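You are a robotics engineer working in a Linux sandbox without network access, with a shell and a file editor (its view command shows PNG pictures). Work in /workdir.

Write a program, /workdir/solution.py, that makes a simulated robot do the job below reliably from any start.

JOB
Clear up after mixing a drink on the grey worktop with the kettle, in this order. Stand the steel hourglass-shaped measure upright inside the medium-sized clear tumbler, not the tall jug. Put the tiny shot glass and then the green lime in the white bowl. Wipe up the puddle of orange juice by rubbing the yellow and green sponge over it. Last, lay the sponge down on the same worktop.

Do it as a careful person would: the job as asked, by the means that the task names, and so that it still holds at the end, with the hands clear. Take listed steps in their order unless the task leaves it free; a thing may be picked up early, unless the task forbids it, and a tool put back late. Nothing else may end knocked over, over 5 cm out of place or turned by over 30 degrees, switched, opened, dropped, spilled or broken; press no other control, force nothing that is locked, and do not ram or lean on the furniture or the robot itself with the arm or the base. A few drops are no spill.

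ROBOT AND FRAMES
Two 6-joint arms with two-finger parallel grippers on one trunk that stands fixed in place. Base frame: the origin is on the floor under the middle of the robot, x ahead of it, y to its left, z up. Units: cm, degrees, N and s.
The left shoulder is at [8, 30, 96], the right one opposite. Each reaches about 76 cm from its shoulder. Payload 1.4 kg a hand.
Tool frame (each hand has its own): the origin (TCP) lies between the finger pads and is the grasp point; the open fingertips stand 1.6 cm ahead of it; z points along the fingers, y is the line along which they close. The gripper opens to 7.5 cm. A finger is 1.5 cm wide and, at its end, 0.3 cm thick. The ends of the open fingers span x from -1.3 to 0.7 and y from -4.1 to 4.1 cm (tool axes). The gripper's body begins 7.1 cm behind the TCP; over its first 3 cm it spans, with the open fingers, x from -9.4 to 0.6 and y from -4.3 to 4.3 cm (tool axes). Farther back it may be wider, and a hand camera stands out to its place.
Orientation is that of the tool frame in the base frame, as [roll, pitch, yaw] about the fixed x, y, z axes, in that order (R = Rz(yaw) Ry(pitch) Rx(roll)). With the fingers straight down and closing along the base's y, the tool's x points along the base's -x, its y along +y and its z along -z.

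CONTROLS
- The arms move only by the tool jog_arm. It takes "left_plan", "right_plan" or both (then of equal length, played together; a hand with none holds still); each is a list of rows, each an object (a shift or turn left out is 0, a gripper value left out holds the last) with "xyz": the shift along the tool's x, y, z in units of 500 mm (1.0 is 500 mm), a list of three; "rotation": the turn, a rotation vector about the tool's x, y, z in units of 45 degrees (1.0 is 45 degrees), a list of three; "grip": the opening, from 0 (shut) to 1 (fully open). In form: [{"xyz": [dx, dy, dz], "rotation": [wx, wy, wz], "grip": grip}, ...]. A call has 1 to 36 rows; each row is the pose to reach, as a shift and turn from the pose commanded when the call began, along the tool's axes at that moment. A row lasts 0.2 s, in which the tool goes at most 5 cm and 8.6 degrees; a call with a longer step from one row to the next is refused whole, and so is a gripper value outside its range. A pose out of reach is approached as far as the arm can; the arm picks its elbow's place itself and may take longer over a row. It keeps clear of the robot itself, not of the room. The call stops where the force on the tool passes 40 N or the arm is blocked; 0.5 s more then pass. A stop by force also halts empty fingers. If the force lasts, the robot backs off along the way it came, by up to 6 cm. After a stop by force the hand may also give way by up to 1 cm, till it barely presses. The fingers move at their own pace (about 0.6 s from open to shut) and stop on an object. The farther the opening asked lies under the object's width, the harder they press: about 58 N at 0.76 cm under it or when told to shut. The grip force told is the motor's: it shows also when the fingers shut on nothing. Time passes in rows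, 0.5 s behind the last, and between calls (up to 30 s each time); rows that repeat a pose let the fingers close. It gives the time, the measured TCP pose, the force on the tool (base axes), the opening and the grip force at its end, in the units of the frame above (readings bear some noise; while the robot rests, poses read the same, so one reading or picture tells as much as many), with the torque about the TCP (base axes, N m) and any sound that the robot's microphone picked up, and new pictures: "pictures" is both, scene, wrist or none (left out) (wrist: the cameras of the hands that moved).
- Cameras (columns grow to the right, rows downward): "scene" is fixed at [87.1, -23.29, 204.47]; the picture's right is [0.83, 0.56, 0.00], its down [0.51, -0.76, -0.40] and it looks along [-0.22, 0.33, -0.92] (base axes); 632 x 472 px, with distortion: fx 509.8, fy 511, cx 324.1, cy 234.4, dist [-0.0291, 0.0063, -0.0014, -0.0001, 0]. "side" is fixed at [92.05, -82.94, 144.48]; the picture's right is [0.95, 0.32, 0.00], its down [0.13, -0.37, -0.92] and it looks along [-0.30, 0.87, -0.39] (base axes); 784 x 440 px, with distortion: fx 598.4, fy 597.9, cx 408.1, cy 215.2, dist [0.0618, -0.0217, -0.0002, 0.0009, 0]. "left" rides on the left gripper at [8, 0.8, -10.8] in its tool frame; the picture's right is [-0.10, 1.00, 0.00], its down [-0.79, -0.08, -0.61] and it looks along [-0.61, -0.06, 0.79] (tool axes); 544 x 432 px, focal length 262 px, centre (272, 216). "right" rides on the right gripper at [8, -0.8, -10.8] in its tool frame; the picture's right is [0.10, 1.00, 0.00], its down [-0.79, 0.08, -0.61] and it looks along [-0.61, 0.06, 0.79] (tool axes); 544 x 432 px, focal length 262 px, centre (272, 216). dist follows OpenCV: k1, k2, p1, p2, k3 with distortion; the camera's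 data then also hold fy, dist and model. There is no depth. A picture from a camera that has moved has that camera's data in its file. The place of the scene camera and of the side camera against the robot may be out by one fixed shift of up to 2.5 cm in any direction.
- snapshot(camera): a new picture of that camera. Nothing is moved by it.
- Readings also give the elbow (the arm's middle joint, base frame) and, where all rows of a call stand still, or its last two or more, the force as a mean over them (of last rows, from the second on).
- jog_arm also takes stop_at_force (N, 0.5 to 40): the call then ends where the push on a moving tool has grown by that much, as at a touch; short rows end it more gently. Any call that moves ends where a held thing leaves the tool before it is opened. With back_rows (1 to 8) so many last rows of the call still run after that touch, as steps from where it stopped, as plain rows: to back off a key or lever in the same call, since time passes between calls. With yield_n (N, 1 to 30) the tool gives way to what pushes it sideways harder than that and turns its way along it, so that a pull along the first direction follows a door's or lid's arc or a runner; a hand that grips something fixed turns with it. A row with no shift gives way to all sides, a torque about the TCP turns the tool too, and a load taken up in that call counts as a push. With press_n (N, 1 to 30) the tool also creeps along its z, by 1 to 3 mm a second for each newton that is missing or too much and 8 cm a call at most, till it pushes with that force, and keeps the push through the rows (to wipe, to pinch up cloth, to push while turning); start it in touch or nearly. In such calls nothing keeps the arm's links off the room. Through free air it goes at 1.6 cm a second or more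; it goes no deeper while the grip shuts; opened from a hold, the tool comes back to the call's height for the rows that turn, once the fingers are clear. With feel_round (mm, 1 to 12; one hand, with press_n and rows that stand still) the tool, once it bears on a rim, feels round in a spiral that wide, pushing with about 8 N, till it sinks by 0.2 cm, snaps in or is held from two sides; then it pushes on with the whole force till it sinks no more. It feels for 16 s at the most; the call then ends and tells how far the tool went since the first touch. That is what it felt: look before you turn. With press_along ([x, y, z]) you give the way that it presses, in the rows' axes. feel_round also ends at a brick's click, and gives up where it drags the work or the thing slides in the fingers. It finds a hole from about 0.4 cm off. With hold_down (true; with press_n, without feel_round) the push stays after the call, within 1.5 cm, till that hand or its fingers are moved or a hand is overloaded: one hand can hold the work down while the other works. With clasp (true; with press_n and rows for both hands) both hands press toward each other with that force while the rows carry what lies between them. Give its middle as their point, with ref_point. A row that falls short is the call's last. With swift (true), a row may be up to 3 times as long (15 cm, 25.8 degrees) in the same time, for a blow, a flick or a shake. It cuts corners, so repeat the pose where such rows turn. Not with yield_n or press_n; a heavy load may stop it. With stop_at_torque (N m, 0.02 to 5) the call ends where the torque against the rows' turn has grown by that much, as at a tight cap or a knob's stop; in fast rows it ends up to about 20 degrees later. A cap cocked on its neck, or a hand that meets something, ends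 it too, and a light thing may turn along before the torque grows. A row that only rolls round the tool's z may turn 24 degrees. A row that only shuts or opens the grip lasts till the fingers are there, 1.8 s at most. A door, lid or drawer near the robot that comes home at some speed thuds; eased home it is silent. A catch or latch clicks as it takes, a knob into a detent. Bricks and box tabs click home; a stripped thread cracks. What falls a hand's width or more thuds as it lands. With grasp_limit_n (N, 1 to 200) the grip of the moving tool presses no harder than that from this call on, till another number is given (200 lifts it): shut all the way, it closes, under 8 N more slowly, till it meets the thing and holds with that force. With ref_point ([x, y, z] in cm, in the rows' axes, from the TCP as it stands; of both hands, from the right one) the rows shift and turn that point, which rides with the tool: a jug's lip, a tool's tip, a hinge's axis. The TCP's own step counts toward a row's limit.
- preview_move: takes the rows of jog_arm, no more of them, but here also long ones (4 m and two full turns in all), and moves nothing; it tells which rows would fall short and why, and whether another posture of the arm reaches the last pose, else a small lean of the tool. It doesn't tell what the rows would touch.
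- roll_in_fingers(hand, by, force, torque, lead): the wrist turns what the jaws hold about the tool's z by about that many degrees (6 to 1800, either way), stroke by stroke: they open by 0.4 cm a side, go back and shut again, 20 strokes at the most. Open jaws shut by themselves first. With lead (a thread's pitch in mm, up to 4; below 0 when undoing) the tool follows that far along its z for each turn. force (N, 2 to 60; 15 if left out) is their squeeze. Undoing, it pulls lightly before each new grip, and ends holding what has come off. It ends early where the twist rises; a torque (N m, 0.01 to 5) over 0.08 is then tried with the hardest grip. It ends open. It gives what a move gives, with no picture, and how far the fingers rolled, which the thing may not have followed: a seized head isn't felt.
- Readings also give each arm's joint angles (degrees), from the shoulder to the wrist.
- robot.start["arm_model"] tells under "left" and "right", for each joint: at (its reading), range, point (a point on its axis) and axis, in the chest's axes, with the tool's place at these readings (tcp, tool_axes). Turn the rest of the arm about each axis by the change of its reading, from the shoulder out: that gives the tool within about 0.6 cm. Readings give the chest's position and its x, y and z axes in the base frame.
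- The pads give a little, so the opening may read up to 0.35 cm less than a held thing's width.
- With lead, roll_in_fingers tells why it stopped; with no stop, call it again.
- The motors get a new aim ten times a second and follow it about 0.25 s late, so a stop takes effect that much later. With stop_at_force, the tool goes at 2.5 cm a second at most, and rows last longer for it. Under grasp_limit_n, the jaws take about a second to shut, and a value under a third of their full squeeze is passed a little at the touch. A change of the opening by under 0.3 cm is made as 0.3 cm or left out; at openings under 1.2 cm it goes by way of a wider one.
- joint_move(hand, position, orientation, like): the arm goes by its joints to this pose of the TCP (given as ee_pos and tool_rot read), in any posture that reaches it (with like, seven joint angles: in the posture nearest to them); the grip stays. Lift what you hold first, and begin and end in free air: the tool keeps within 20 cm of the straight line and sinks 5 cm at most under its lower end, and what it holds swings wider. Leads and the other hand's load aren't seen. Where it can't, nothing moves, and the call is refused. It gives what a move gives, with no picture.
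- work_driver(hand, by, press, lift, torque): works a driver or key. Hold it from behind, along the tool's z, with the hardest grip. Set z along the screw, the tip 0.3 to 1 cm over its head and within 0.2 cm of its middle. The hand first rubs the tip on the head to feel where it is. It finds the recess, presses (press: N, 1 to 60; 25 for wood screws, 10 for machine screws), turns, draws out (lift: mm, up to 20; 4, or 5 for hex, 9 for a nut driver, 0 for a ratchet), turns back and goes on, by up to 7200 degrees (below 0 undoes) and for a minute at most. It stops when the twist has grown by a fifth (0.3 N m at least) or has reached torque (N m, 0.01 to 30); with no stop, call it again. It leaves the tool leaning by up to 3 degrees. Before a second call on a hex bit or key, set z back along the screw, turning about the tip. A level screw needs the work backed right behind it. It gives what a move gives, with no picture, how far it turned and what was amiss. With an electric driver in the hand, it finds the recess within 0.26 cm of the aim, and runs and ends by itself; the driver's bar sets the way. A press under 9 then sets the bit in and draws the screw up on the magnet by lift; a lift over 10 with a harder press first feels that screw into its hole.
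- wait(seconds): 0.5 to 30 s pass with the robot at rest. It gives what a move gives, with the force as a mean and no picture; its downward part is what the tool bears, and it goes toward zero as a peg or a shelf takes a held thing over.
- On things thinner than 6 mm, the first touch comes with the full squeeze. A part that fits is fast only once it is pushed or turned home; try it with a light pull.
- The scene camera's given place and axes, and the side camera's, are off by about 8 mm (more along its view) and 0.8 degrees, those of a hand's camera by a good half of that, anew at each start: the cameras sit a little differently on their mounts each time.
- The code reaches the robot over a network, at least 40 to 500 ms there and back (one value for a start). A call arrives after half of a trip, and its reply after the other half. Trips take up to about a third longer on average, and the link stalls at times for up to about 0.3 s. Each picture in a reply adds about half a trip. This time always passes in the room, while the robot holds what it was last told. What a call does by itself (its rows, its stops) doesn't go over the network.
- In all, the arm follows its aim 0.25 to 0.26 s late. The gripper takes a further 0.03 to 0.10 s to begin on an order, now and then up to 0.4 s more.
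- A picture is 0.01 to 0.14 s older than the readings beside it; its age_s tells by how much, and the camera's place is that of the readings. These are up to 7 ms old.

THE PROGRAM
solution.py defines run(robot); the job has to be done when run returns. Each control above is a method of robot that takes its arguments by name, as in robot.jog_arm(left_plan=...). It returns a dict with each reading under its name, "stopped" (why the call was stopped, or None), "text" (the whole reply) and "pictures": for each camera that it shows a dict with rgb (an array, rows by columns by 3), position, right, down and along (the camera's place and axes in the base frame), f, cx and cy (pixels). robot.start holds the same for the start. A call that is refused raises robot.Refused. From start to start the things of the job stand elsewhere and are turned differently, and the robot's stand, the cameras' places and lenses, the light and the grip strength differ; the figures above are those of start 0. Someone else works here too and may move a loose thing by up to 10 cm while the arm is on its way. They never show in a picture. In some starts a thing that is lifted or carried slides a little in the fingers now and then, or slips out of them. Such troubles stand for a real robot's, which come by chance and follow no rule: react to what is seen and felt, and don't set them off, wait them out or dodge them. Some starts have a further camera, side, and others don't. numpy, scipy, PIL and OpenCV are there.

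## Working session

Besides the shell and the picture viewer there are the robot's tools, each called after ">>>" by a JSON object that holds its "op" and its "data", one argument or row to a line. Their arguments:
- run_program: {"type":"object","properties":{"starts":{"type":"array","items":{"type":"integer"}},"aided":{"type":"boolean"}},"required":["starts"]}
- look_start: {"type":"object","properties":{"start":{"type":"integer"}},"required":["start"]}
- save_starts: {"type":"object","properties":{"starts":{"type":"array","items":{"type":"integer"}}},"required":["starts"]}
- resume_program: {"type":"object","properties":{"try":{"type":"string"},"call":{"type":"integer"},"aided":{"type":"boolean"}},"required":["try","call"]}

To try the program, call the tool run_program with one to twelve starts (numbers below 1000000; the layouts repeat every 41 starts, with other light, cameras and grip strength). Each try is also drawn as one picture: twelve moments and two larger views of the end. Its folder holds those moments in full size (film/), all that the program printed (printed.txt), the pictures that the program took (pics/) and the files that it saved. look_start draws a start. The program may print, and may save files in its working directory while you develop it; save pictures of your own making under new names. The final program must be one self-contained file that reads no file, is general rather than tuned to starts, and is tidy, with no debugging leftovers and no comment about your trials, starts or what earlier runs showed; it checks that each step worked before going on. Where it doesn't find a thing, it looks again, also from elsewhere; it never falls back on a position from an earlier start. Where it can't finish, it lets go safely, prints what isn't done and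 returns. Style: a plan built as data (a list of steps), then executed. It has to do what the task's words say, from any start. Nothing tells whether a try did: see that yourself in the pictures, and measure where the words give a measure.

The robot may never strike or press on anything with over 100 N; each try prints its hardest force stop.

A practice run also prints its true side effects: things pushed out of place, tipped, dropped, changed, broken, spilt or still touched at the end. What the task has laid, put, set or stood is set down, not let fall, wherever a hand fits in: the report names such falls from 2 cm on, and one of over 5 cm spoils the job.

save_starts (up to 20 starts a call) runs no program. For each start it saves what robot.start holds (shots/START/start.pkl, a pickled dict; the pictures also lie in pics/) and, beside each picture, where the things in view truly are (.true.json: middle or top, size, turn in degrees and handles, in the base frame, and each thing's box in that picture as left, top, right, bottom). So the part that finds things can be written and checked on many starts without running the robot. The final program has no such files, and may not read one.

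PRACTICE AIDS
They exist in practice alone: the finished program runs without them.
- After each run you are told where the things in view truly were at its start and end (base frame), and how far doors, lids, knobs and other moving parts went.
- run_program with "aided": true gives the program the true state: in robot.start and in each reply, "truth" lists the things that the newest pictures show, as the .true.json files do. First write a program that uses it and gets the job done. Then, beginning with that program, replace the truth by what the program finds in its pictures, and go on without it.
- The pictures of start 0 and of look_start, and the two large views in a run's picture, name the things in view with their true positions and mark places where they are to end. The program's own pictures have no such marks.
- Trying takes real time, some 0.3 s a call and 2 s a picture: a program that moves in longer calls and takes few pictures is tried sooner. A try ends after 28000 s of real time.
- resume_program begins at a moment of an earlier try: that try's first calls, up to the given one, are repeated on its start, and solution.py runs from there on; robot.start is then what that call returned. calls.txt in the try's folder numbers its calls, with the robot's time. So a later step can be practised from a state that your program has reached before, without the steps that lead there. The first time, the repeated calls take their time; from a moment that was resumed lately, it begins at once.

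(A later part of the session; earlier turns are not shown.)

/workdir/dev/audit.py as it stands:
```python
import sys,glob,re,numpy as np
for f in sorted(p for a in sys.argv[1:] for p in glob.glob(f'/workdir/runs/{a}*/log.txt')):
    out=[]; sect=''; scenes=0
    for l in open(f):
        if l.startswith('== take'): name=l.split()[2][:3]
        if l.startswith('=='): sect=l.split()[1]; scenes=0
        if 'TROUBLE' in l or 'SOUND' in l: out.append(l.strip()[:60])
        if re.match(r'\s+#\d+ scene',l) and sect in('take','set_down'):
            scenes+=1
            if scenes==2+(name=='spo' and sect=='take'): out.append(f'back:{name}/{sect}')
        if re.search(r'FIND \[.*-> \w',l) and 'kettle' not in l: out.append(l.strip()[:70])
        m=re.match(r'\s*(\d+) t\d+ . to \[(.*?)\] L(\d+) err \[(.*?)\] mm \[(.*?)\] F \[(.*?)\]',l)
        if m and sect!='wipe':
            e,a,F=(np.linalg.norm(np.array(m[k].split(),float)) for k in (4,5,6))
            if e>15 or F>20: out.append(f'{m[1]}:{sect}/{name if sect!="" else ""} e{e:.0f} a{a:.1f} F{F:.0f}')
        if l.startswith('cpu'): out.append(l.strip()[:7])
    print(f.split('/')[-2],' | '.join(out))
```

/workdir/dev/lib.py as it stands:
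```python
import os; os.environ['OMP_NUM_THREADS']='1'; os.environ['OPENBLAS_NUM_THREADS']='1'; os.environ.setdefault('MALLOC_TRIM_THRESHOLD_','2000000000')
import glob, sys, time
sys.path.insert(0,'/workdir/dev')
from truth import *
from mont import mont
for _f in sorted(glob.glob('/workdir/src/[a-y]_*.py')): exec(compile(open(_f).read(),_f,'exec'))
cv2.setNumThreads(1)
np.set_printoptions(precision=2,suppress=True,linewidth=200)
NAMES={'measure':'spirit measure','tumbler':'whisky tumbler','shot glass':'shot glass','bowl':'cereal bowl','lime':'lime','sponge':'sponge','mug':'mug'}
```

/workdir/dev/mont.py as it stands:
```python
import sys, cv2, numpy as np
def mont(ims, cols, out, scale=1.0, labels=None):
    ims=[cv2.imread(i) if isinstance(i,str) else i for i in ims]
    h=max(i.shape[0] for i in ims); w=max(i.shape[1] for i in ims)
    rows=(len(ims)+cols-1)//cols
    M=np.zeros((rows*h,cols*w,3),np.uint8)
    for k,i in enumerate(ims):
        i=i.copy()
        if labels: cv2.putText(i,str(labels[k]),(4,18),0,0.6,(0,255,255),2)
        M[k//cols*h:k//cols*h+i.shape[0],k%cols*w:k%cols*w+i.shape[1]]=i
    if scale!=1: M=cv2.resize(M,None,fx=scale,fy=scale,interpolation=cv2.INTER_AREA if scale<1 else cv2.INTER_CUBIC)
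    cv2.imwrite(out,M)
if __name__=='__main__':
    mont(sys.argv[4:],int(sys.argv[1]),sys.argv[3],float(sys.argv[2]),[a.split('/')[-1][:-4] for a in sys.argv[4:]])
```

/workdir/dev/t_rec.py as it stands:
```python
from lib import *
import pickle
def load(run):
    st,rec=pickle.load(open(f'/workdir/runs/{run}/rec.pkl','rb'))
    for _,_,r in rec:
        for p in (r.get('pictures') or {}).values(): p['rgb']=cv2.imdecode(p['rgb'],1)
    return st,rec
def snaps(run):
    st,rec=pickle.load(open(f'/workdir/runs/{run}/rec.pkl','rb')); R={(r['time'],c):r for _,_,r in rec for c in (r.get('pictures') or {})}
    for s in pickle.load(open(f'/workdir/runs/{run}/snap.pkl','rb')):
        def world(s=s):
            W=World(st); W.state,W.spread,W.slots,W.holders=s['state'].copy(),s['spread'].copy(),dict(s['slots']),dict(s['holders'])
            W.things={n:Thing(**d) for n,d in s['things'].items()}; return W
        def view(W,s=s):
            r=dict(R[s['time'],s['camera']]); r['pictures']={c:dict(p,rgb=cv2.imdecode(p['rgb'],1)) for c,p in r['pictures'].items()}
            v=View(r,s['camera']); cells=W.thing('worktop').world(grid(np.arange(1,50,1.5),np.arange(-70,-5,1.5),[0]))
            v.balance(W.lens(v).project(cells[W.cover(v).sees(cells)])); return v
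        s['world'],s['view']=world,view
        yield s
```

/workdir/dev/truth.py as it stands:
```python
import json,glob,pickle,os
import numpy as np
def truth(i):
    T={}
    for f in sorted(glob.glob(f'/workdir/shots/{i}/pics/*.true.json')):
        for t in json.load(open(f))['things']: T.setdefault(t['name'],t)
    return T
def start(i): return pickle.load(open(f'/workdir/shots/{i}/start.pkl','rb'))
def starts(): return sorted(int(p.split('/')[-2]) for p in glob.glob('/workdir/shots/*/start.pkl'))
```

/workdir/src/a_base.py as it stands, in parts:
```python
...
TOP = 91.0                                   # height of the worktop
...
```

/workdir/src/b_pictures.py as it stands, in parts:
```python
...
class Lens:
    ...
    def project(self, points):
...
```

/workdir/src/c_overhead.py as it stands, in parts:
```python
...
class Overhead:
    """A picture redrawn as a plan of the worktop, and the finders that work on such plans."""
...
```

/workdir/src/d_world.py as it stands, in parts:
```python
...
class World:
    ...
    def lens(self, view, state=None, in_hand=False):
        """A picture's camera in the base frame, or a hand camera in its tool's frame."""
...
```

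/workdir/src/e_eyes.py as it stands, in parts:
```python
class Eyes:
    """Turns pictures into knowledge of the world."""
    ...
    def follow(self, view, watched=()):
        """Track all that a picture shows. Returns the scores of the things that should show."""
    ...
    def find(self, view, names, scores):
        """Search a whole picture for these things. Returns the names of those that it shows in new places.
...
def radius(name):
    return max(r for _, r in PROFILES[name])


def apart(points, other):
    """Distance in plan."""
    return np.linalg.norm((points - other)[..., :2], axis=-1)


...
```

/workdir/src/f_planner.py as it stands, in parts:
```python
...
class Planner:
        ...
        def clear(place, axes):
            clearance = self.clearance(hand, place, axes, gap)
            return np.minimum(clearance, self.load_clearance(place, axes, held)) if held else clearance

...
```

```bash
cd /workdir; cat src/g_arm.py; sed -n 1,230p src/h_job.py
```

```text
# ------------------------------------------------------------------------------------------- moving

class Arm:
    """Drives one hand to true poses, making up for its joints' friction and sag."""

    FRICTION = np.array([0.2, 0.55, 0.5, 0.4, 0.3, 0.27])      # by how much each joint trails

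    def __init__(self, job, hand):
        self.job, self.world, self.hand = job, job.world, hand
        self.kinematics = job.world.kinematics[hand]
        self.trim = np.zeros(6)
        self.start_afresh()

    def start_afresh(self):
        self.command = tool_pose(self.job.reply, self.hand)
        self.aim, self.way = self.joints, np.zeros(6)

    @property
    def joints(self):
        return self.kinematics.inverse(*tool_pose(self.job.reply, self.hand))[0]

    @property
    def pose(self):
        return self.world.true_pose(self.hand, self.job.reply)

    @property
    def gap(self):
        return self.job.reply[self.hand + "_finger_gap"]

    @property
    def gripping(self):
        return self.job.reply[self.hand + "_grasp_force"] > 2

    @property
    def holding(self):
        load = self.world.load(self.hand)
        return bool(load) and self.gripping and self.gap > 1.2

    def jog(self, rows, **options):
        self.job.reply = self.job.robot.jog_arm(**{self.hand + "_plan": rows}, **options)
        return self.job.reply["stopped"] or ("out of reach" if "out of reach" in self.job.reply["text"] else None)

    def follow(self, poses, pace=3.5, gap=None, learn=True, **options):
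        """Go through these poses at `pace` cm a row. Returns why the arm stopped short, or None."""
        goals, commands = [self.world.read_joints(self.hand, *pose) for pose in poses], []
        if abs(goals - np.clip(goals, *self.kinematics.range.T)).max() > 6:
            raise Trouble(f"the {self.hand} arm cannot take that posture")
        for goal in goals:
            places, axes = self.kinematics.forward(np.linspace(self.aim, goal, 9))
            shift = np.linalg.norm(np.diff(places, axis=0), axis=1).max()
            angle = np.linalg.norm(turn_of(axes[1:] @ axes[:-1].transpose(0, 2, 1)), axis=1).max()
            steps = int(8 * max(shift, angle / 1.7) / pace) + 1
            self.way = np.clip(self.way + (goal - self.aim) / 0.15, -1, 1)
            commands += list(np.linspace(self.aim, goal, steps + 1)[1:] + self.trim + self.way * self.FRICTION)
            self.aim = goal
        commands = np.clip(commands + commands[-1:], *self.kinematics.range.T)
        commands[:, 2] = np.maximum(commands[:, 2], self.kinematics.bend + 10)
        commands = self.limited(list(zip(*self.kinematics.forward(commands))))
        for first in range(0, len(commands), 36):
            place, axes = self.command
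            rows = [{"xyz": (axes.T @ (p - place) / 50).tolist(), "rotation": (turn_of(axes.T @ a) / 45).tolist()}
                    for p, a in commands[first:first + 36]]
            if gap is not None:
                rows[0]["grip"] = min(gap / GAP, 1.0)
            stopped = self.jog(rows, **options)
            if stopped:
                self.start_afresh()
                return stopped
            self.command = commands[first:first + 36][-1]
        if learn:
            self.trim = np.clip(self.trim + 0.7 * (self.aim - self.joints), -2, 2)
        return None

    def limited(self, commands):
        """The commands with steps put in wherever one is longer than a row may be."""
        result = [self.command]
        for place, axes in commands:
            last_place, last_axes = result[-1]
            rotation = turn_of(last_axes.T @ axes)
            steps = int(max(np.linalg.norm(place - last_place) / 4.8, np.linalg.norm(rotation) / 8.3)) + 1
            result += [(last_place + (place - last_place) * k / steps, last_axes @ turn(rotation * k / steps))
                       for k in range(1, steps + 1)]
        return result[1:]

    def move(self, poses, pace=3.5, **options):
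        stopped = self.follow(poses, pace, **options)
        if stopped and "blocked" in stopped:                 # friction alone can look like that, once
            nearest = np.argmin([np.linalg.norm(place - self.pose[0]) for place, _ in poses])
            stopped = self.follow(poses[nearest:], pace, **options)
        if stopped:
            raise Trouble(f"the {self.hand} arm was stopped: {stopped}")
        if self.world.load(self.hand) and not self.holding:
            raise Trouble(f"the {self.hand} hand has lost its load")

    def settle(self, pose, tolerance=0.25, pace=1.5):
        """Go to a near pose and correct what is left over."""
        for _ in range(3):
            self.move([pose], pace)
            if np.linalg.norm((self.pose[0] - pose[0]) * [1, 1, 0.7]) < tolerance:
                return

    def stand_off(self, place, axes, share=1.0):
        return Planner(self.world).stand_off(self.hand, place, axes, share)

    def withdraw(self):
        place, axes = self.pose
        self.move([self.stand_off(place, axes, share) for share in (0.2, 0.4, 0.7, 1.0)], 1.2)

    def rise(self, height):
        """Go straight up by so much, raising the fingers where the reach demands it."""
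        self.move(Planner(self.world).retreats(self.hand, *self.pose, np.linspace(0, height, 6), [0]), 1.5)

    def travel(self, pose, gap=None):
        load = self.world.load(self.hand)
        route = Planner(self.world).route(self.hand, self.pose, pose, max(self.gap, gap or 0), load)
        self.move(route, 2.5 if load else 3.5, gap=gap)

    def grip(self, gap, force=None):
        options = {"grasp_limit_n": force} if force else {}
        self.jog([{"grip": float(np.clip(gap / GAP, 0, 1))}] * 2, **options)


# -------------------------------------------------------------------------------------------- goals

def in_tumbler(job):
    """In the middle of its floor, or a little nearer and higher where the reach demands it."""
    tumbler, (floor, _) = job.world.thing("tumbler"), HOLLOWS["tumbler"][0]
    shifts = grid([0, -0.6], [0], [0, 0.8])
    return Goal(tumbler.foot + UP * floor + shifts, 3.5 * abs(shifts).sum(1), TOP + tumbler.height + 1.8, (0, -4, 4), "tumbler")


def at_side_of_bowl(job):
    """On the bowl's floor, at the side that leaves the most room for setting the lime down."""
    bowl = job.world.thing("bowl")
    feet = bowl.foot + UP * HOLLOWS["bowl"][0][0] + 1.7 * compass(round_angles(8))
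    if job.lime_costs is None:
        planner, costs = Planner(job.world, "lime"), []
        for foot in feet:
            glass = planner.things["shot glass"] = Thing("shot glass", foot, np.eye(3))
            costs.append(min(planner.grasp(job.world.thing("lime"), low_in_bowl(job, glass)).cost, 25))
        job.lime_costs = 0.7 * (np.array(costs) - min(costs))
    return Goal(feet, job.lime_costs, TOP + bowl.height + 2.0, (0, -4, 4), "bowl")


def low_in_bowl(job, glass=None):
    """Against the bowl's wall, as low as it goes without pushing the shot glass."""
    bowl, glass = job.world.thing("bowl"), glass or job.world.thing("shot glass")
    columns = bowl.foot + (np.arange(2.4, 4.3, 0.3)[:, None, None] * compass(round_angles(24))).reshape(-1, 3)
    middles = columns[:, None] + np.outer(np.arange(3.3, 9, 0.1), UP)
    lowest = middles[np.arange(len(middles)), (bowl.distance(middles) > LIME[2] + 0.1).argmax(1)]
    axis = glass.world(np.outer(np.linspace(0, glass.height, 5), UP))
    overlap = np.maximum(LIME[2] + radius("shot glass") + 0.2 - apart(lowest[:, None], axis).min(1), 0)
    best = np.argsort(3 * lowest[:, 2] + 8 * overlap)[:20]
    middles = np.vstack([lowest[best] + UP * lift for lift in (0.0, 0.5, 1.1, 2.0)])
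    costs = np.interp(middles[:, 2] - TOP, [3.3, 5.2, 9], [0, 5.7, 28]) + 8 * np.tile(overlap[best], 4)
    return Goal(middles - UP * LIME[2], costs - costs.min(), TOP + bowl.height + 2.5, (0, -15, 15, -30, 30), "bowl")


def on_puddle(job):
    middle = job.world.thing("puddle").foot if "puddle" in job.world.things else job.wet.mean(0)
    shifts = np.vstack([np.zeros(3), 1.5 * compass(round_angles(6))])
    return Goal(middle + shifts, np.linalg.norm(shifts, axis=1), TOP + 3.0, strokes=2.2 * compass(round_angles(12)))


def free_spots(job, name, near):
    """Bare places in the front part of the worktop, the nearer to a point the better."""
    worktop, room = job.world.thing("worktop"), 7.0 if name == "sponge" else 5.5
    feet = worktop.world(grid(np.arange(room, 20, 3), np.arange(room + 1 - WORKTOP[1], -12, 3), [0]))
    clear = np.min([apart(feet, job.spill) - 4] + [thing.distance(feet + 3 * UP) for thing in job.world.standing()
                                                   if thing.name not in ("worktop", "puddle", name)], axis=0)
    costs = np.where(clear > room, apart(feet, near) / 12 + np.maximum(room + 3 - clear, 0) / 2, np.inf)
    best = np.argsort(costs)[:min(np.isfinite(costs).sum(), 60)]
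    return Goal(feet[best], costs[best], TOP + 3.0)


def on_worktop(job):
    return free_spots(job, "sponge", job.sponge_home)


# ---------------------------------------------------------------------------------------------- job

class Job:
    """The skills that the steps are made of."""

    PARKED = np.array([0, -38, 108, 62, 90, 0.0])
    LOOKOUTS = np.array([[0, -10, 88, 72, 90, 0], [12, 8, 70, 66, 100, 15.0]])      # turret angles from the target
    PRESS = 1.5                              # how far below the worktop the sponge is aimed while it wipes
    LOOSE = ("measure", "tumbler", "shot glass", "bowl", "lime", "sponge")

    def __init__(self, robot):
        self.robot, self.reply = robot, robot.start
        self.world = World(robot.start)
        self.eyes = Eyes(self.world)
        self.arms = {hand: Arm(self, hand) for hand in HANDS}
        self.scene = Lens(robot.start["pictures"]["scene"])
        self.sponge_home = self.spill = self.wet = self.lime_costs = None
        self.wipes = self.troubles = 0
        self.doubtful = []                   # what the overhead camera has last seen poorly
        self.views = []                      # the pictures of the last survey, the overhead one first
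        self.before = None                   # the overhead picture from before the present step

    # ---- looking

    def view(self, camera):
        self.arms[camera if camera in HANDS else "left"].jog(
            [{"xyz": [0, 0, 0]}], pictures="wrist" if camera in HANDS else "scene")
        return self.eyes.open(self.reply, camera)

    def look(self, camera):
        return self.eyes.follow(self.view(camera))

    def in_place(self, hand, name):
        """Whether the overhead camera or a hand's camera shows a thing where it is expected."""
        far, near = self.look("scene"), self.look(hand)
        for other in self.LOOSE:
            if other != name and self.troubles == 0 and far.get(other, 1) < 0.1 and other not in self.doubtful:
                raise Trouble(f"the {other} is not where it was")
        return near.get(name, 0) > 0.4 or far.get(name, 0) > 0.55

    def make_sure(self, arm, name):
        """Check that a thing has not been moved, from a step back if the hand is in the way."""
        if self.in_place(arm.hand, name):
            return
        pose, thing = arm.pose, self.world.thing(name)
        sight = np.array([thing.world(UP * thing.height), self.scene.place])
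        arm.travel(Planner(self.world).step_back(arm.hand, pose, arm.gap, sight))
        if not self.in_place(arm.hand, name) and self.troubles < 3:
            raise Trouble(f"the {name} is not where it was")
        arm.travel(pose)

    def missing(self):
        known = set(self.world.things) - self.world.unseen
        return [name for name in Eyes.ORDER if name not in known and (name != "puddle" or self.wet is None)]

    def scan(self, camera):
        """Track what a picture shows, and search it for the things that are missing or seen poorly."""
        view = self.view(camera)
        scores = self.eyes.follow(view, self.LOOSE)
        doubtful = [name for name in self.LOOSE if scores.get(name, 1) < World.SEEN[name] + 0.15]
        if camera == "scene":
            self.doubtful = doubtful
        doubtful = [name for name in doubtful if name in self.doubtful]
        if doubtful or self.missing():
            self.eyes.find(view, doubtful + self.missing(), scores)
        self.views = [view] if camera == "scene" else self.views + [view]

    def tour(self, hand):
        """Look over the worktop from a hand's camera. The arm learns its errors by that too."""
        arm = self.arms[hand]
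        middle = np.mean([thing.foot for thing in self.world.standing()], axis=0) * [1, 0.5, 1]
        for joints in self.LOOKOUTS + [-arm.kinematics.side * bearing(middle - arm.kinematics.foot), 0, 0, 0, 0, 0]:
            arm.travel(self.world.pose_at(hand, joints), GAP)
            self.scan(hand)
        self.park(hand)

    def survey(self):
        """Get the free hands out of the way and see how things stand."""
        free = [hand for hand in HANDS if not self.world.load(hand)]
        self.park(*free)
        self.scan("scene")
        if len(free) == len(HANDS):
            for hand in free:
                if self.missing() or self.eyes.guessed:
                    self.tour(hand)
            self.eyes.drop_guesses()
            for name in list(self.world.unseen):
                self.world.forget(name)
            for name in ("measure", "shot glass"):
                if name in self.missing() and self.before:
                    self.eyes.find_toppled(name, self.views, self.before)

    def find_all(self):
        """Lift both hands clear and find everything."""
        for hand, arm in self.arms.items():
            if not self.parked(hand):
                place, axes = arm.pose      # off whatever it rests on, then out from under whatever leans on it
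                arm.move([(place + shift, axes) for shift in ([0, 0, 2], [-3.5, 0, 2])], 0.7)
                arm.rise(max(TOP + 13 - arm.pose[0][2], 1))
                arm.move([self.world.pose_at(hand, self.PARKED)], gap=GAP)
        self.scan("scene")
        for hand in HANDS:
            self.tour(hand)
        self.spill, self.sponge_home = self.world.thing("puddle").foot, self.world.thing("sponge").foot

    # ---- handling

    def parked(self, hand):
        return np.linalg.norm(self.arms[hand].pose[0] - self.world.pose_at(hand, self.PARKED)[0]) < 4

    def park(self, *hands):
        for hand in hands:
            if not self.parked(hand):
                self.arms[hand].travel(self.world.pose_at(hand, self.PARKED))

    def fetch(self, name, goal):
        """Take a thing in a way that suits the goal, by way of another spot if need be. Returns the arm."""
        if name in self.world.holders:
            arm = self.arms[self.world.holders[name]]
            if Planner(self.world).set_down(arm.hand, self.world.load(arm.hand), goal(self)).hand:
                return arm
            self.put_aside(arm)
        move = Planner(self.world, name).grasp(self.world.thing(name), goal(self))
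        if move.cost > 12:
            stopover = self.stopover(name, goal, move.cost)
            if stopover:
                self.set_down(self.take(name, stopover[0]), lambda job: stopover[1])
                move = Planner(self.world, name).grasp(self.world.thing(name), goal(self))
        if not move.hand:
            raise Trouble(f"the {name} cannot be reached")
        return self.take(name, move)

    def stopover(self, name, goal, limit):
        """A grasp and a spot where a thing can be put down and taken anew for the goal, or None."""
        planner, thing = Planner(self.world, name), self.world.thing(name)
        spots = free_spots(self, name, self.world.thing("worktop").world([8, 0, 0]) * [1, 0, 1])
        best = None
        for foot in spots.feet[:30:3]:
            radials = [bearing(foot - arm.foot) for arm in planner.arms.values()]
            for axes in turn(np.outer(radials if GRIPS[name].skews else [0], UP)):
                via = Goal(foot[None], np.zeros(1), spots.entry, (0, -15, 15, -30, 30) if name == "lime" else (0,), axes=axes)
                if GRIPS[name].skews:
                    via.spins = (0, -12, 12, 180, 168, 192)
                first = planner.grasp(thing, via)
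                if first.cost < limit:
                    cost = first.cost + planner.grasp(Thing(name, foot, axes), goal(self)).cost
                    if cost < limit:
                        best, limit = (first, via), cost
            if limit < 10:
                break
        return best

    def raise_up(self, name):
        """Stand a toppled thing on a bare spot, or else turn its rim toward the robot, from where that is easier."""
        planner = Planner(self.world, name)
        spots = free_spots(self, name, self.world.thing("worktop").world([12, 0, 0]) * [1, 0, 1])
        rests = [toppled(name, np.zeros(3), yaw) for yaw in (180, 150, -150, 120, -120, 90, -90, 45, -45, 0)]
        for goal in [spots] + [replace(spots, feet=spots.feet + rest.foot, axes=rest.axes) for rest in rests]:
            move = planner.grasp(self.world.thing(name), goal)
            if move.hand:
                return self.set_down(self.take(name, move), lambda job: goal)
        raise Trouble(f"the {name} lies out of reach")

    def take(self, name, move):
        arm, grip = self.arms[move.hand], GRIPS[name]
        self.park(*(hand for hand in HANDS if hand != move.hand))

        def grasp_pose():
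            thing = self.world.thing(name)
            axes = thing.axes @ move.held.axes.T
            place = thing.foot - axes @ move.held.foot
            if np.linalg.norm(place - move.place) > 2.0:
                raise Trouble(f"the {name} has been moved")
```

```bash
cd /workdir; sed -n 231,430p src/h_job.py; cat dev/z_drop.py; cat build.sh
```

```text
            return place, axes

        arm.travel(arm.stand_off(move.place, move.axes), grip.opening)
        self.make_sure(arm, name)
        arm.settle(arm.stand_off(*grasp_pose(), 0.6), 0.3)
        self.look(move.hand)
        arm.settle(grasp_pose())
        held = seen_from(self.world.thing(name), *arm.pose)
        arm.grip(0, grip.force)
        if not grip.fits(arm.gap):
            raise Trouble(f"the fingers did not close on the {name}")
        held.foot[1] -= held.world(UP * grip.seats[0][0])[1]
        self.world.put(held, 0.6, move.hand)
        arm.withdraw()
        self.look(move.hand)
        return arm

    def plan_set_down(self, arm, goal, near=None):
        move = Planner(self.world).set_down(arm.hand, self.world.load(arm.hand), goal, near=near)
        if not move.hand:
            raise Trouble(f"the {self.world.load(arm.hand).name} cannot be brought to the {goal.support}")
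        return move

    def bring(self, arm, goal):
        """Carry a load down to just above its goal, aiming anew at each look. Returns the move."""
        entry, move = goal(self).entry, None
        for check in (lambda: self.make_sure(arm, goal(self).support), lambda: self.look(arm.hand)):
            move = self.plan_set_down(arm, goal(self), move)
            arm.travel(next(zip(*move.way_down(entry))))
            check()
        move = self.plan_set_down(arm, goal(self), move)
        path = list(zip(*move.way_down(entry)))
        if np.linalg.norm(path[0][0] - arm.pose[0]) > 2.0:
            arm.travel(path[0])
        arm.settle(path[0], 0.4)
        arm.move(path[1:5], 1.5)
        arm.settle(path[5])
        return move

    def set_down(self, arm, goal):
        move = self.bring(arm, goal)
        arm.move([(move.place, move.axes)], 0.7, learn=False)
        held, (place, axes) = move.held, arm.pose
        foot = place + axes @ held.world(held.pivot) - held.pivot
        foot[2] = (move.place + move.axes @ held.world(held.pivot) - held.pivot)[2]
        rest = goal(self).axes
        self.world.put(Thing(held.name, foot, rest @ turn(UP * bearing(rest.T @ axes @ held.axes[:, 0]))), 0.4)
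        self.world.unseen.add(held.name)
        arm.grip(GAP if held.name == "sponge" else GRIPS[held.name].width + 0.8)
        arm.withdraw()

    def put_aside(self, arm):
        spots = free_spots(self, self.world.load(arm.hand).name, arm.pose[0])
        self.set_down(arm, lambda job: spots)

    def make_way(self, arm, point):
        """Hold a load over a bare spot, where the arm does not hide a point from the overhead camera."""
        spots = free_spots(self, self.world.load(arm.hand).name, arm.pose[0])
        spots.sight = np.array([point, self.scene.place])
        arm.travel(next(zip(*self.plan_set_down(arm, spots).way_down(spots.entry))))

    # ---- the steps' actions

    def carry(self, name, goal):
        if is_down(self, name) and self.world.thing(name).lying:
            self.raise_up(name)
        else:
            self.set_down(self.fetch(name, goal), goal)

    def wipe(self, name, goal):
        """Rub the sponge round on what is wet, then step aside and see what is left."""
        arm = self.fetch(name, goal)
        move = self.bring(arm, goal)
        if self.wet is None:
            self.wet = self.world.thing("puddle").foot[None]
            self.world.forget("puddle")
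        planner, circle = Planner(self.world), unit(goal(self).strokes)
        widths = np.full(len(circle), 2.2)
        for width in (2.7, 3.2, 3.7):
            widths[planner.stroke_costs(move, width * circle) < planner.stroke_costs(move, 0 * circle) + 1.5] = width
        wide = circle * widths[:, None]
        strokes = np.vstack([np.zeros(3), 0.5 * wide, wide, wide[:1], wide[::-1], 0.5 * wide[::-1], np.zeros(3)])
        pressed = move.place - self.PRESS * (UP + 0.5 * unit(move.axes[:, 2] * [1, 1, 0]))      # the wrist gives way forward
        poses = [(pressed + stroke, move.axes) for stroke in strokes] + [(move.place + 3 * UP, move.axes)]
        arm.move(poses, 1.6, learn=False)
        self.make_way(arm, self.spill)
        cells = self.spill + grid(np.arange(-9, 9.1, 0.3), np.arange(-9, 9.1, 0.3), [0])
        cells = cells[(apart(cells, self.spill) < 9) & (self.world.thing("worktop").own(cells)[:, 0] > 1)]
        self.wipes += 1
        seen, wet = self.eyes.juice(self.view("scene"), cells)
        self.wet = cells[wet | (~seen & (apart(cells, self.spill) < 2.5))]

    # ---- troubles

    def recover(self, step):
        """Get the hands clear after a trouble, and find out how things stand."""
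        self.reply = self.robot.wait(seconds=0.5)
        for hand, arm in self.arms.items():
            load = self.world.load(hand)
            if load and not arm.holding:
                self.world.forget(load.name)
            if arm.holding:
                place, axes = arm.pose
                foot = place + axes @ load.foot
                inside = [thing.height for thing in self.world.standing()
                          if thing.name in HOLLOWS and apart(foot, thing.foot) < radius(thing.name) + 2]
                arm.rise(max(TOP + max(inside, default=0) + 2.5 - foot[2], 0.5))
                self.make_way(arm, step.goal(self).feet[0])
            elif not self.parked(hand):
                if arm.gripping and arm.gap > 1.2:
                    arm.grip(arm.gap + 1.5)
                arm.withdraw()
                arm.rise(max(TOP + 16 - arm.pose[0][2], 0.5))
        if is_down(self, step.thing):
            self.world.unseen.add(step.thing)
        self.survey()

    def perform(self, step):
        """Do a step and check it, with fresh tries after troubles. Returns whether it is done."""
        troubled, self.troubles, self.before = False, 0, next(iter(self.views), None)
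        for _ in range(10):
            try:
                if troubled:
                    self.recover(step)
                if not step.done(self, step.thing):
                    step.action(self, step.thing, step.goal)
                    self.survey()
                if step.done(self, step.thing):
                    return True
                troubled = False
            except (Trouble, self.robot.Refused) as trouble:
                print(f"{step.words}: {trouble}")
                troubled, self.troubles = True, self.troubles + 1
        return False

    def give_up(self):
        """Set down whatever is held and draw the hands back."""
        for hand, arm in self.arms.items():
            try:
                if arm.holding:
                    self.put_aside(arm)
                self.park(hand)
            except (Trouble, self.robot.Refused) as trouble:
                print(f"The {hand} hand stays where it is: {trouble}")


# --------------------------------------------------------------------------------------------- plan

def all_found(job, name):
    return job.spill is not None


def is_down(job, name):
    return name in job.world.things and name not in job.world.holders


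def is_home(job, name):
    home = Eyes.HOMES[name]
    return is_down(job, name) and is_down(job, home) and within(job.world.thing(name).middle, job.world.thing(home))


def is_dry(job, name):
    """No juice is left but, after more than one go, a speck."""
    return job.wipes > 0 and len(job.wet) <= 6 * (job.wipes - 1)


def is_put_away(job, name):
    return job.wipes > 0 and is_down(job, name)


@dataclass
class Step:
    words: str
    action: callable
    thing: str
    goal: callable
    done: callable


PLAN = [
    Step("find the things", lambda job, name, goal: job.find_all(), None, None, all_found),
    Step("stand the measure in the tumbler", Job.carry, "measure", in_tumbler, is_home),
    Step("put the shot glass in the bowl", Job.carry, "shot glass", at_side_of_bowl, is_home),
    Step("put the lime in the bowl", Job.carry, "lime", low_in_bowl, is_home),
    Step("wipe up the puddle", Job.wipe, "sponge", on_puddle, is_dry),
    Step("lay the sponge on the worktop", Job.carry, "sponge", on_worktop, is_put_away),
]


def run(robot):
    job = Job(robot)
    if not all(job.perform(step) for step in PLAN):
        job.give_up()
    for step in PLAN:
        if not step.done(job, step.thing):
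            print("Not done:", step.words)

# ---- dev: let things fall once, to practise the recovery
_DROP = set(DROPS)
_take0 = Job.take
def _take_drop(self, name, move):
    arm = _take0(self, name, move)
    if name in _DROP:
        _DROP.discard(name); p, a = arm.pose; g = np.random.default_rng(int(abs(p[0] * 1000)))
        tilt = -28 if (g.random() < 0.6 or a[2, 2] > -0.75) else 28
        a2 = leaned(a, tilt) @ turn(np.array([0, 0, g.normal() * 20])); back = unit((arm.kinematics.foot - p) * [1, 1, 0]) * (4 if tilt < 0 else 0)
        try: arm.move([(p + back, a2)], 1.5)
        except Trouble: pass
        _log('== DROP', name, tilt); arm.grip(GAP)
        raise Trouble('dropped for practice')
    return arm
Job.take = _take_drop
#!/bin/bash
cd /workdir; cat src/[a-y]_*.py > solution.py; [ "$1" = final ] || cat dev/z_debug.py >> solution.py; python3 -m py_compile solution.py && rm -rf __pycache__; wc -l solution.py
```

```bash
cd /workdir; cat dev/ends.py; python3 dev/audit.py 023_; python3 dev/ends.py 023_; ls runs/023_start49 runs/023_start49/ov | head -40
```

```text
import sys,glob,cv2,numpy as np,pickle,re
sys.path.insert(0,'/workdir/dev')
from t_rec import *
ims=[]
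for run in sorted(p.split('/')[-1] for a in sys.argv[1:] for p in glob.glob(f'/workdir/runs/{a}*')):
    S=[s for s in snaps(run) if s['camera']=='scene']; s=S[-1]; W=s['world'](); v=s['view'](W); lens=W.lens(v); wt=W.thing('worktop')
    xs,ys=np.arange(46,-4,-0.13),np.arange(-15,-75,-0.13)
    px=lens.project(wt.world(grid(xs,ys,[2]))).reshape(len(xs),len(ys),2).astype(np.float32)
    im=cv2.remap(v.reply['pictures']['scene']['rgb'][...,::-1],px,None,cv2.INTER_CUBIC)
    cv2.putText(im,run,(4,16),0,0.55,(0,255,255),2); ims.append(im)
    print(run,[l.strip()[l.strip().index('JUICE'):][:26] for l in open(f'/workdir/runs/{run}/log.txt') if 'JUICE' in l])
while len(ims)%4: ims.append(ims[0]*0)
cv2.imwrite('/workdir/v/m.png',np.vstack([np.hstack(ims[i:i+4]) for i in range(0,len(ims),4)]))
023_start128 cpu 125
023_start49 !! TROUBLE the measure is not to be seen | #13 scene FIND ['measure'] -> mea[42.4 13.3 91.0]  mea>[42.4 13.3 91.0 | 65:take/sho e16 a1.8 F8 | cpu 61.
023_start53 cpu 44.
023_start128 ['JUICE seen 1.00 wet 0']
023_start49 ['JUICE seen 1.00 wet 0']
023_start53 ['JUICE seen 0.95 wet 0']
runs/023_start49:
calls.txt
film
film.png
log.txt
ov
pics
printed.txt
rec.pkl
snap.pkl
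solution.py

runs/023_start49/ov:
001_scene.jpg
002_scene.jpg
003_left.jpg
004_left.jpg
005_right.jpg
006_right.jpg
007_scene.jpg
008_left.jpg
009_left.jpg
010_right.jpg
011_right.jpg
012_scene.jpg
013_scene.jpg
014_left.jpg
015_left.jpg
016_scene.jpg
017_right.jpg
018_right.jpg
019_right.jpg
020_scene.jpg
021_right.jpg
022_right.jpg
023_scene.jpg
024_scene.jpg
025_right.jpg
026_right.jpg
027_right.jpg
```

View /workdir/v/m.png

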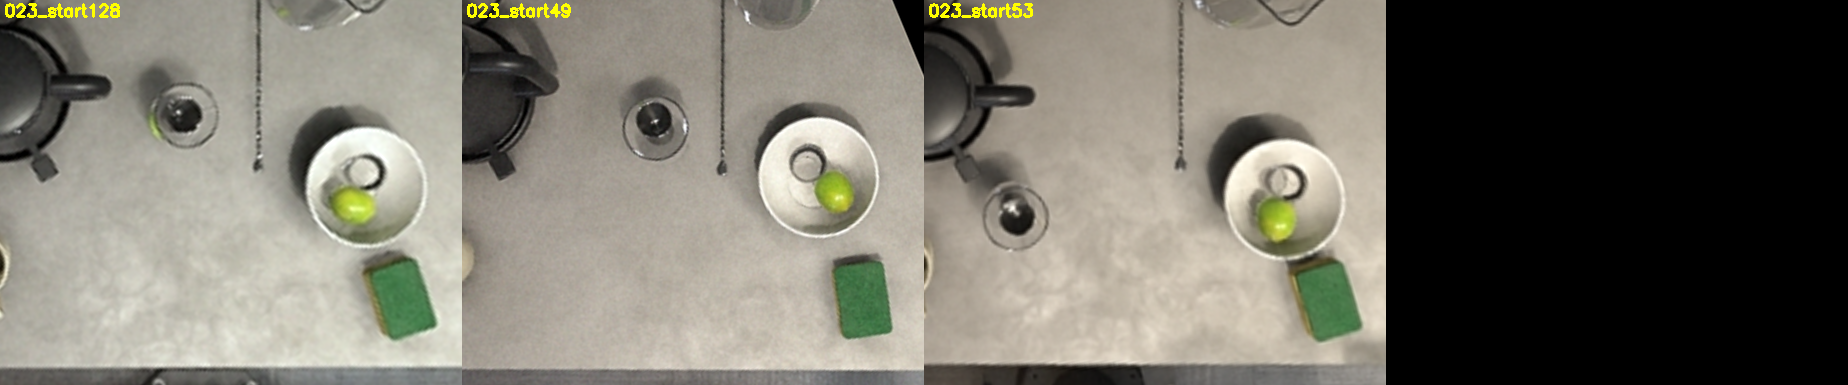

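View /workdir/runs/023_start49/ov/007_scene.jpg

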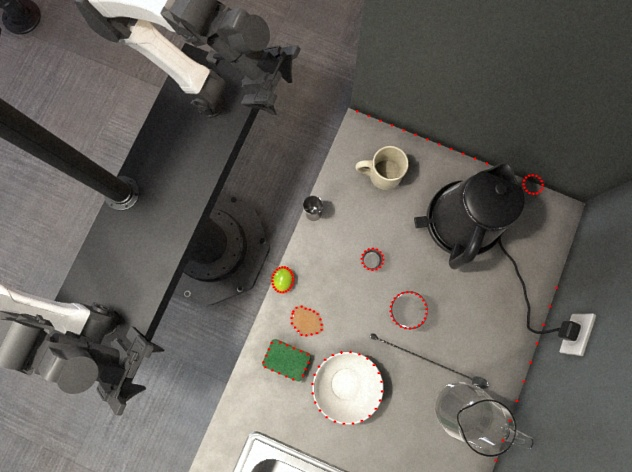

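```bash
cd /workdir/dev; cat t_margin.py; cat t_rec.py; cat t_first.py | head -50; ls ../shots | wc -l
```

```text
from t_rec import *
import glob,sys
runs=sorted(r.split('/')[-2] for r in glob.glob('/workdir/runs/*/snap.pkl') if r.split('/')[-2][:3]>='014')
if len(sys.argv)>1: runs=[r for r in runs if any(a in r for a in sys.argv[1:])]
_best=Overhead.best_ring; LOG={}
def best(self,name,free,base=0.0,*a,**k):
    f,s=_best(self,name,free,base,*a,**k)
    f2,s2=_best(self,name,free&(apart(self.cells,f)>radius(name)*1.0+0.5),base,*a,**k)
    if base==0: LOG[name]=(f,s,f2,s2)
    return f,s
Overhead.best_ring=best
for run in runs:
    s=next(snaps(run)); W=s['world'](); v=s['view'](W); E=Eyes(W); E.follow(v); LOG.clear()
    E.find(v,list(Eyes.ORDER),{})
    print(f'{run:14}',' | '.join(f'{n[:3]} {x[1]:.2f}/{x[3]:.2f}'+(f'!{x[0][:2].round(0)}{x[2][:2].round(0)}' if x[1]-x[3]<0.2 or x[1]<Eyes.FOUND[n]+.08 else '') for n,x in LOG.items()),flush=True)
from lib import *
import pickle
def load(run):
    st,rec=pickle.load(open(f'/workdir/runs/{run}/rec.pkl','rb'))
    for _,_,r in rec:
        for p in (r.get('pictures') or {}).values(): p['rgb']=cv2.imdecode(p['rgb'],1)
    return st,rec
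def snaps(run):
    st,rec=pickle.load(open(f'/workdir/runs/{run}/rec.pkl','rb')); R={(r['time'],c):r for _,_,r in rec for c in (r.get('pictures') or {})}
    for s in pickle.load(open(f'/workdir/runs/{run}/snap.pkl','rb')):
        def world(s=s):
            W=World(st); W.state,W.spread,W.slots,W.holders=s['state'].copy(),s['spread'].copy(),dict(s['slots']),dict(s['holders'])
            W.things={n:Thing(**d) for n,d in s['things'].items()}; return W
        def view(W,s=s):
            r=dict(R[s['time'],s['camera']]); r['pictures']={c:dict(p,rgb=cv2.imdecode(p['rgb'],1)) for c,p in r['pictures'].items()}
            v=View(r,s['camera']); cells=W.thing('worktop').world(grid(np.arange(1,50,1.5),np.arange(-70,-5,1.5),[0]))
            v.balance(W.lens(v).project(cells[W.cover(v).sees(cells)])); return v
        s['world'],s['view']=world,view
        yield s
from t_plan import *
for i in starts():
    J=world_from_truth(i); W=J.world; r=start(i); out=[]
    for h in HANDS:
        p,a=tool_pose(r,h); b=hand_balls(GAP); pts=p+b[:,:3]@a.T
        d=sorted((float((t.distance(pts)-b[:,3]).min()),t.name) for t in W.standing() if t.name!='puddle')
        out.append(f"{h[0]} {p.round(0)} "+' '.join(f'{n[:3]} {v:.1f}' for v,n in d if v<4))
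    print(i,' | '.join(out))
39
```

```bash
cd /workdir/dev; cat > t_margin.py <<'E'
from t_rec import *
import glob,sys
runs=sorted(r.split('/')[-2] for r in glob.glob('/workdir/runs/*/snap.pkl') if r.split('/')[-2][:3]>='014')
if len(sys.argv)>1: runs=[r for r in runs if any(a in r for a in sys.argv[1:])]
_best=Overhead.best_ring; LOG={}
def best(self,name,free,shunned,base=0.0):
    f,s=_best(self,name,free,shunned,base)
    f2,s2=_best(self,name,free&(apart(self.cells,f)>radius(name)*1.0+0.5),shunned,base)
    if base==0: LOG[name]=(f,s,f2,s2)
    return f,s
Overhead.best_ring=best
for run in runs:
    s=next(snaps(run)); W=s['world'](); v=s['view'](W); E=Eyes(W); E.follow(v); LOG.clear()
    E.find(v,list(Eyes.ORDER),{})
    print(f'{run:14}',' | '.join(f'{n[:3]} {x[1]:.2f}/{x[3]:.2f}'+(f'!{x[0][:2].round(0)}{x[2][:2].round(0)}' if x[1]-x[3]<0.2 or x[1]<Eyes.FOUND[n]+.08 else '') for n,x in LOG.items()),flush=True)
E
export MALLOC_TRIM_THRESHOLD_=2000000000 MALLOC_MMAP_THRESHOLD_=2000000000; cat lib.py | head -20; time python3 t_margin.py 018_ 019_ 020_ 023_
```

```text
import os; os.environ['OMP_NUM_THREADS']='1'; os.environ['OPENBLAS_NUM_THREADS']='1'; os.environ.setdefault('MALLOC_TRIM_THRESHOLD_','2000000000')
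import glob, sys, time
sys.path.insert(0,'/workdir/dev')
from truth import *
from mont import mont
for _f in sorted(glob.glob('/workdir/src/[a-y]_*.py')): exec(compile(open(_f).read(),_f,'exec'))
cv2.setNumThreads(1)
np.set_printoptions(precision=2,suppress=True,linewidth=200)
NAMES={'measure':'spirit measure','tumbler':'whisky tumbler','shot glass':'shot glass','bowl':'cereal bowl','lime':'lime','sponge':'sponge','mug':'mug'}
018_start14    bow 0.88/0.37 | ket 0.53/0.20 | mug 0.77/0.26 | tum 0.61/0.07 | sho 0.98/0.29 | mea 0.93/0.73![42. 28.][79. 52.]
018_start15    bow 0.95/0.36 | ket 0.45/0.17 | mug 0.76/0.29 | tum 0.61/0.05 | sho 0.94/0.26 | mea 0.99/0.71
018_start17    bow 0.92/0.36 | ket 0.56/0.12 | mug 0.85/0.24 | tum 0.65/0.05 | sho 0.95/0.19 | mea 0.89/0.64
018_start18    bow 0.69/0.37 | ket 0.46/0.09 | mug 0.75/0.33 | tum 0.64/0.02 | sho 0.82/0.35 | mea 0.90/0.74![54. 21.][66. -8.]
018_start19    bow 0.56/0.48![ 56. -16.][42. 17.] | ket 0.43/0.19 | mug 0.91/0.34 | tum 0.67/0.14 | sho 0.91/0.28 | mea 0.91/0.65
018_start20    bow 0.96/0.45 | ket 0.50/0.23 | mug 0.73/0.28 | tum 0.64/0.04 | sho 0.89/0.35 | mea 0.97/0.63
018_start23    bow 0.93/0.34 | ket 0.52/0.09 | mug 0.77/0.25 | tum 0.69/0.02 | sho 0.98/0.24 | mea 0.94/0.57
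018_start24    bow 0.97/0.34 | ket 0.54/0.18 | mug 0.83/0.27 | tum 0.62/0.07 | sho 0.97/0.53 | mea 0.97/0.71
018_start26    bow 0.79/0.35 | ket 0.57/0.16 | mug 0.79/0.25 | tum 0.65/0.05 | sho 0.98/0.26 | mea 0.91/0.55
018_start27    bow 0.97/0.34 | ket 0.48/0.13 | mug 0.72/0.28 | tum 0.65/0.04 | sho 0.88/0.25 | mea 0.97/0.67
018_start30    bow 0.46/0.33![ 62. -16.][45. -7.] | ket 0.50/0.30 | mug 0.68/0.28 | tum 0.64/0.06 | sho 0.94/0.38 | mea 0.99/0.68
018_start50    bow 0.97/0.35 | ket 0.50/0.18 | mug 0.81/0.30 | tum 0.66/0.03 | sho 0.94/0.25 | mea 0.99/0.67
019_start28    bow 0.94/0.41 | ket 0.52/0.10 | mug 0.77/0.29 | tum 0.62/0.04 | sho 0.92/0.22 | mea 0.99/0.68
019_start29    bow 0.65/0.37 | ket 0.47/0.31![70. 41.][70. 51.] | mug 0.82/0.29 | tum 0.58/0.02 | sho 0.91/0.34 | mea 0.90/0.66
019_start31    bow 0.91/0.43 | ket 0.57/0.07 | mug 0.76/0.31 | tum 0.64/0.06 | sho 0.91/0.29 | mea 0.98/0.61
019_start33    bow 0.97/0.33 | ket 0.53/0.16 | mug 0.75/0.25 | tum 0.53/0.05 | sho 0.95/0.33 | mea 0.86/0.68![38. 24.][76. 54.]
019_start36    bow 0.60/0.37 | ket 0.52/0.20 | mug 0.82/0.29 | tum 0.53/0.01 | sho 0.91/0.30 | mea 0.90/0.68
019_start37    bow 0.90/0.37 | ket 0.63/0.07 | mug 0.78/0.28 | tum 0.72/0.03 | sho 0.97/0.30 | mea 0.91/0.56
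019_start38    bow 0.93/0.33 | ket 0.48/0.31![71. 36.][80. 46.] | mug 0.79/0.30 | tum 0.59/0.06 | sho 0.93/0.25 | mea 0.97/0.61
019_start39    bow 0.73/0.37 | ket 0.50/0.16 | mug 0.90/0.24 | tum 0.68/0.03 | sho 0.88/0.34 | mea 0.86/0.70![40. 21.][69. 52.]
019_start73    bow 0.86/0.32 | ket 0.51/0.16 | mug 0.91/0.29 | tum 0.64/0.02 | sho 0.97/0.28 | mea 0.87/0.58
019_start76    bow 0.80/0.32 | ket 0.46/0.26![70. 31.][73. 42.] | mug 0.87/0.30 | tum 0.55/0.08 | sho 0.97/0.24 | mea 0.98/0.65
019_start87    bow 0.88/0.41 | ket 0.69/0.11 | mug 0.81/0.25 | tum 0.66/0.05 | sho 0.95/0.32 | mea 0.88/0.56
019_start91    bow 0.88/0.31 | ket 0.52/0.07 | mug 0.74/0.34 | tum 0.63/0.02 | sho 0.95/0.27 | mea 0.91/0.67
020_start128   bow 0.81/0.40 | ket 0.71/0.14 | mug 0.85/0.30 | tum 0.71/0.04 | sho 0.96/0.24 | mea 0.88/0.54
020_start132   bow 0.83/0.32 | ket 0.51/0.15 | mug 0.86/0.30 | tum 0.68/0.05 | sho 0.96/0.36 | mea 0.87/0.71![58. 25.][83. 31.]
020_start42    bow 0.93/0.33 | ket 0.51/0.05 | mug 0.75/0.29 | tum 0.64/0.12 | sho 0.90/0.22 | mea 0.99/0.64
020_start43    bow 0.98/0.31 | ket 0.41/0.25![70. 32.][76. 41.] | mug 0.84/0.31 | tum 0.70/0.08 | sho 0.95/0.28 | mea 0.97/0.64
020_start44    bow 0.78/0.36 | ket 0.49/0.20 | mug 0.81/0.27 | tum 0.67/0.07 | sho 0.94/0.36 | mea 0.96/0.65
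020_start45    bow 0.92/0.34 | ket 0.54/0.03 | mug 0.80/0.35 | tum 0.66/0.12 | sho 0.83/0.23 | mea 0.89/0.61
020_start49    bow 0.79/0.41 | ket 0.43/0.19 | mug 0.79/0.29 | tum 0.43/0.01 | sho 0.96/0.33 | mea 0.70/0.67![84. 39.][42. 14.]
020_start51    bow 0.78/0.30 | ket 0.54/0.16 | mug 0.79/0.26 | tum 0.60/0.02 | sho 0.99/0.38 | mea 0.87/0.69![38. 17.][67. 41.]
020_start53    bow 0.79/0.39 | ket 0.74/0.21 | mug 0.90/0.28 | tum 0.69/0.11 | sho 0.85/0.30 | mea 0.83/0.52
020_start88    bow 0.94/0.42 | ket 0.54/0.08 | mug 0.77/0.28 | tum 0.66/0.05 | sho 0.92/0.31 | mea 0.86/0.62
020_start89    bow 0.70/0.41 | ket 0.41/0.29![69. 42.][67. 53.] | mug 0.83/0.24 | tum 0.66/0.13 | sho 0.93/0.22 | mea 0.99/0.59
020_start98    bow 0.80/0.37 | ket 0.49/0.30![81. 41.][78. 50.] | mug 0.84/0.30 | tum 0.68/0.07 | sho 0.93/0.32 | mea 0.97/0.64
023_start128   bow 0.80/0.39 | ket 0.70/0.13 | mug 0.86/0.31 | tum 0.70/0.02 | sho 0.95/0.25 | mea 0.88/0.54
023_start49    bow 0.79/0.41 | ket 0.43/0.19 | mug 0.79/0.29 | tum 0.43/0.01 | sho 0.96/0.33 | mea 0.70/0.67![84. 39.][42. 14.]
023_start53    bow 0.81/0.41 | ket 0.74/0.21 | mug 0.90/0.29 | tum 0.69/0.08 | sho 0.85/0.30 | mea 0.83/0.51
real	0m46.490s
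user	0m39.969s
sys	0m6.151s
```

```bash
cd /workdir/dev; cat > t_m49.py <<'E'
from t_rec import *
ims=[]
for run,pts in (('023_start49',[(42.4,13.4),(84,39)]),('018_start19',[(56,-16),(42,17)]),('018_start30',[(62,-16),(45,-7)])):
    s=next(snaps(run)); W=s['world'](); v=s['view'](W); E=Eyes(W); E.follow(v); L=W.lens(v)
    for p in pts:
        c=L.project(np.array([p[0],p[1],TOP+7.])); r=22 if '49' in run else 50
        im=cv2.getRectSubPix(v.reply['pictures']['scene']['rgb'][...,::-1].copy(),(2*r,2*r),tuple(map(float,c)))
        ims.append(cv2.resize(im,(300,300),interpolation=cv2.INTER_CUBIC))
cv2.imwrite('/workdir/v/m.png',np.hstack(ims))
E
python3 t_m49.py
```

```text
(no output)
```

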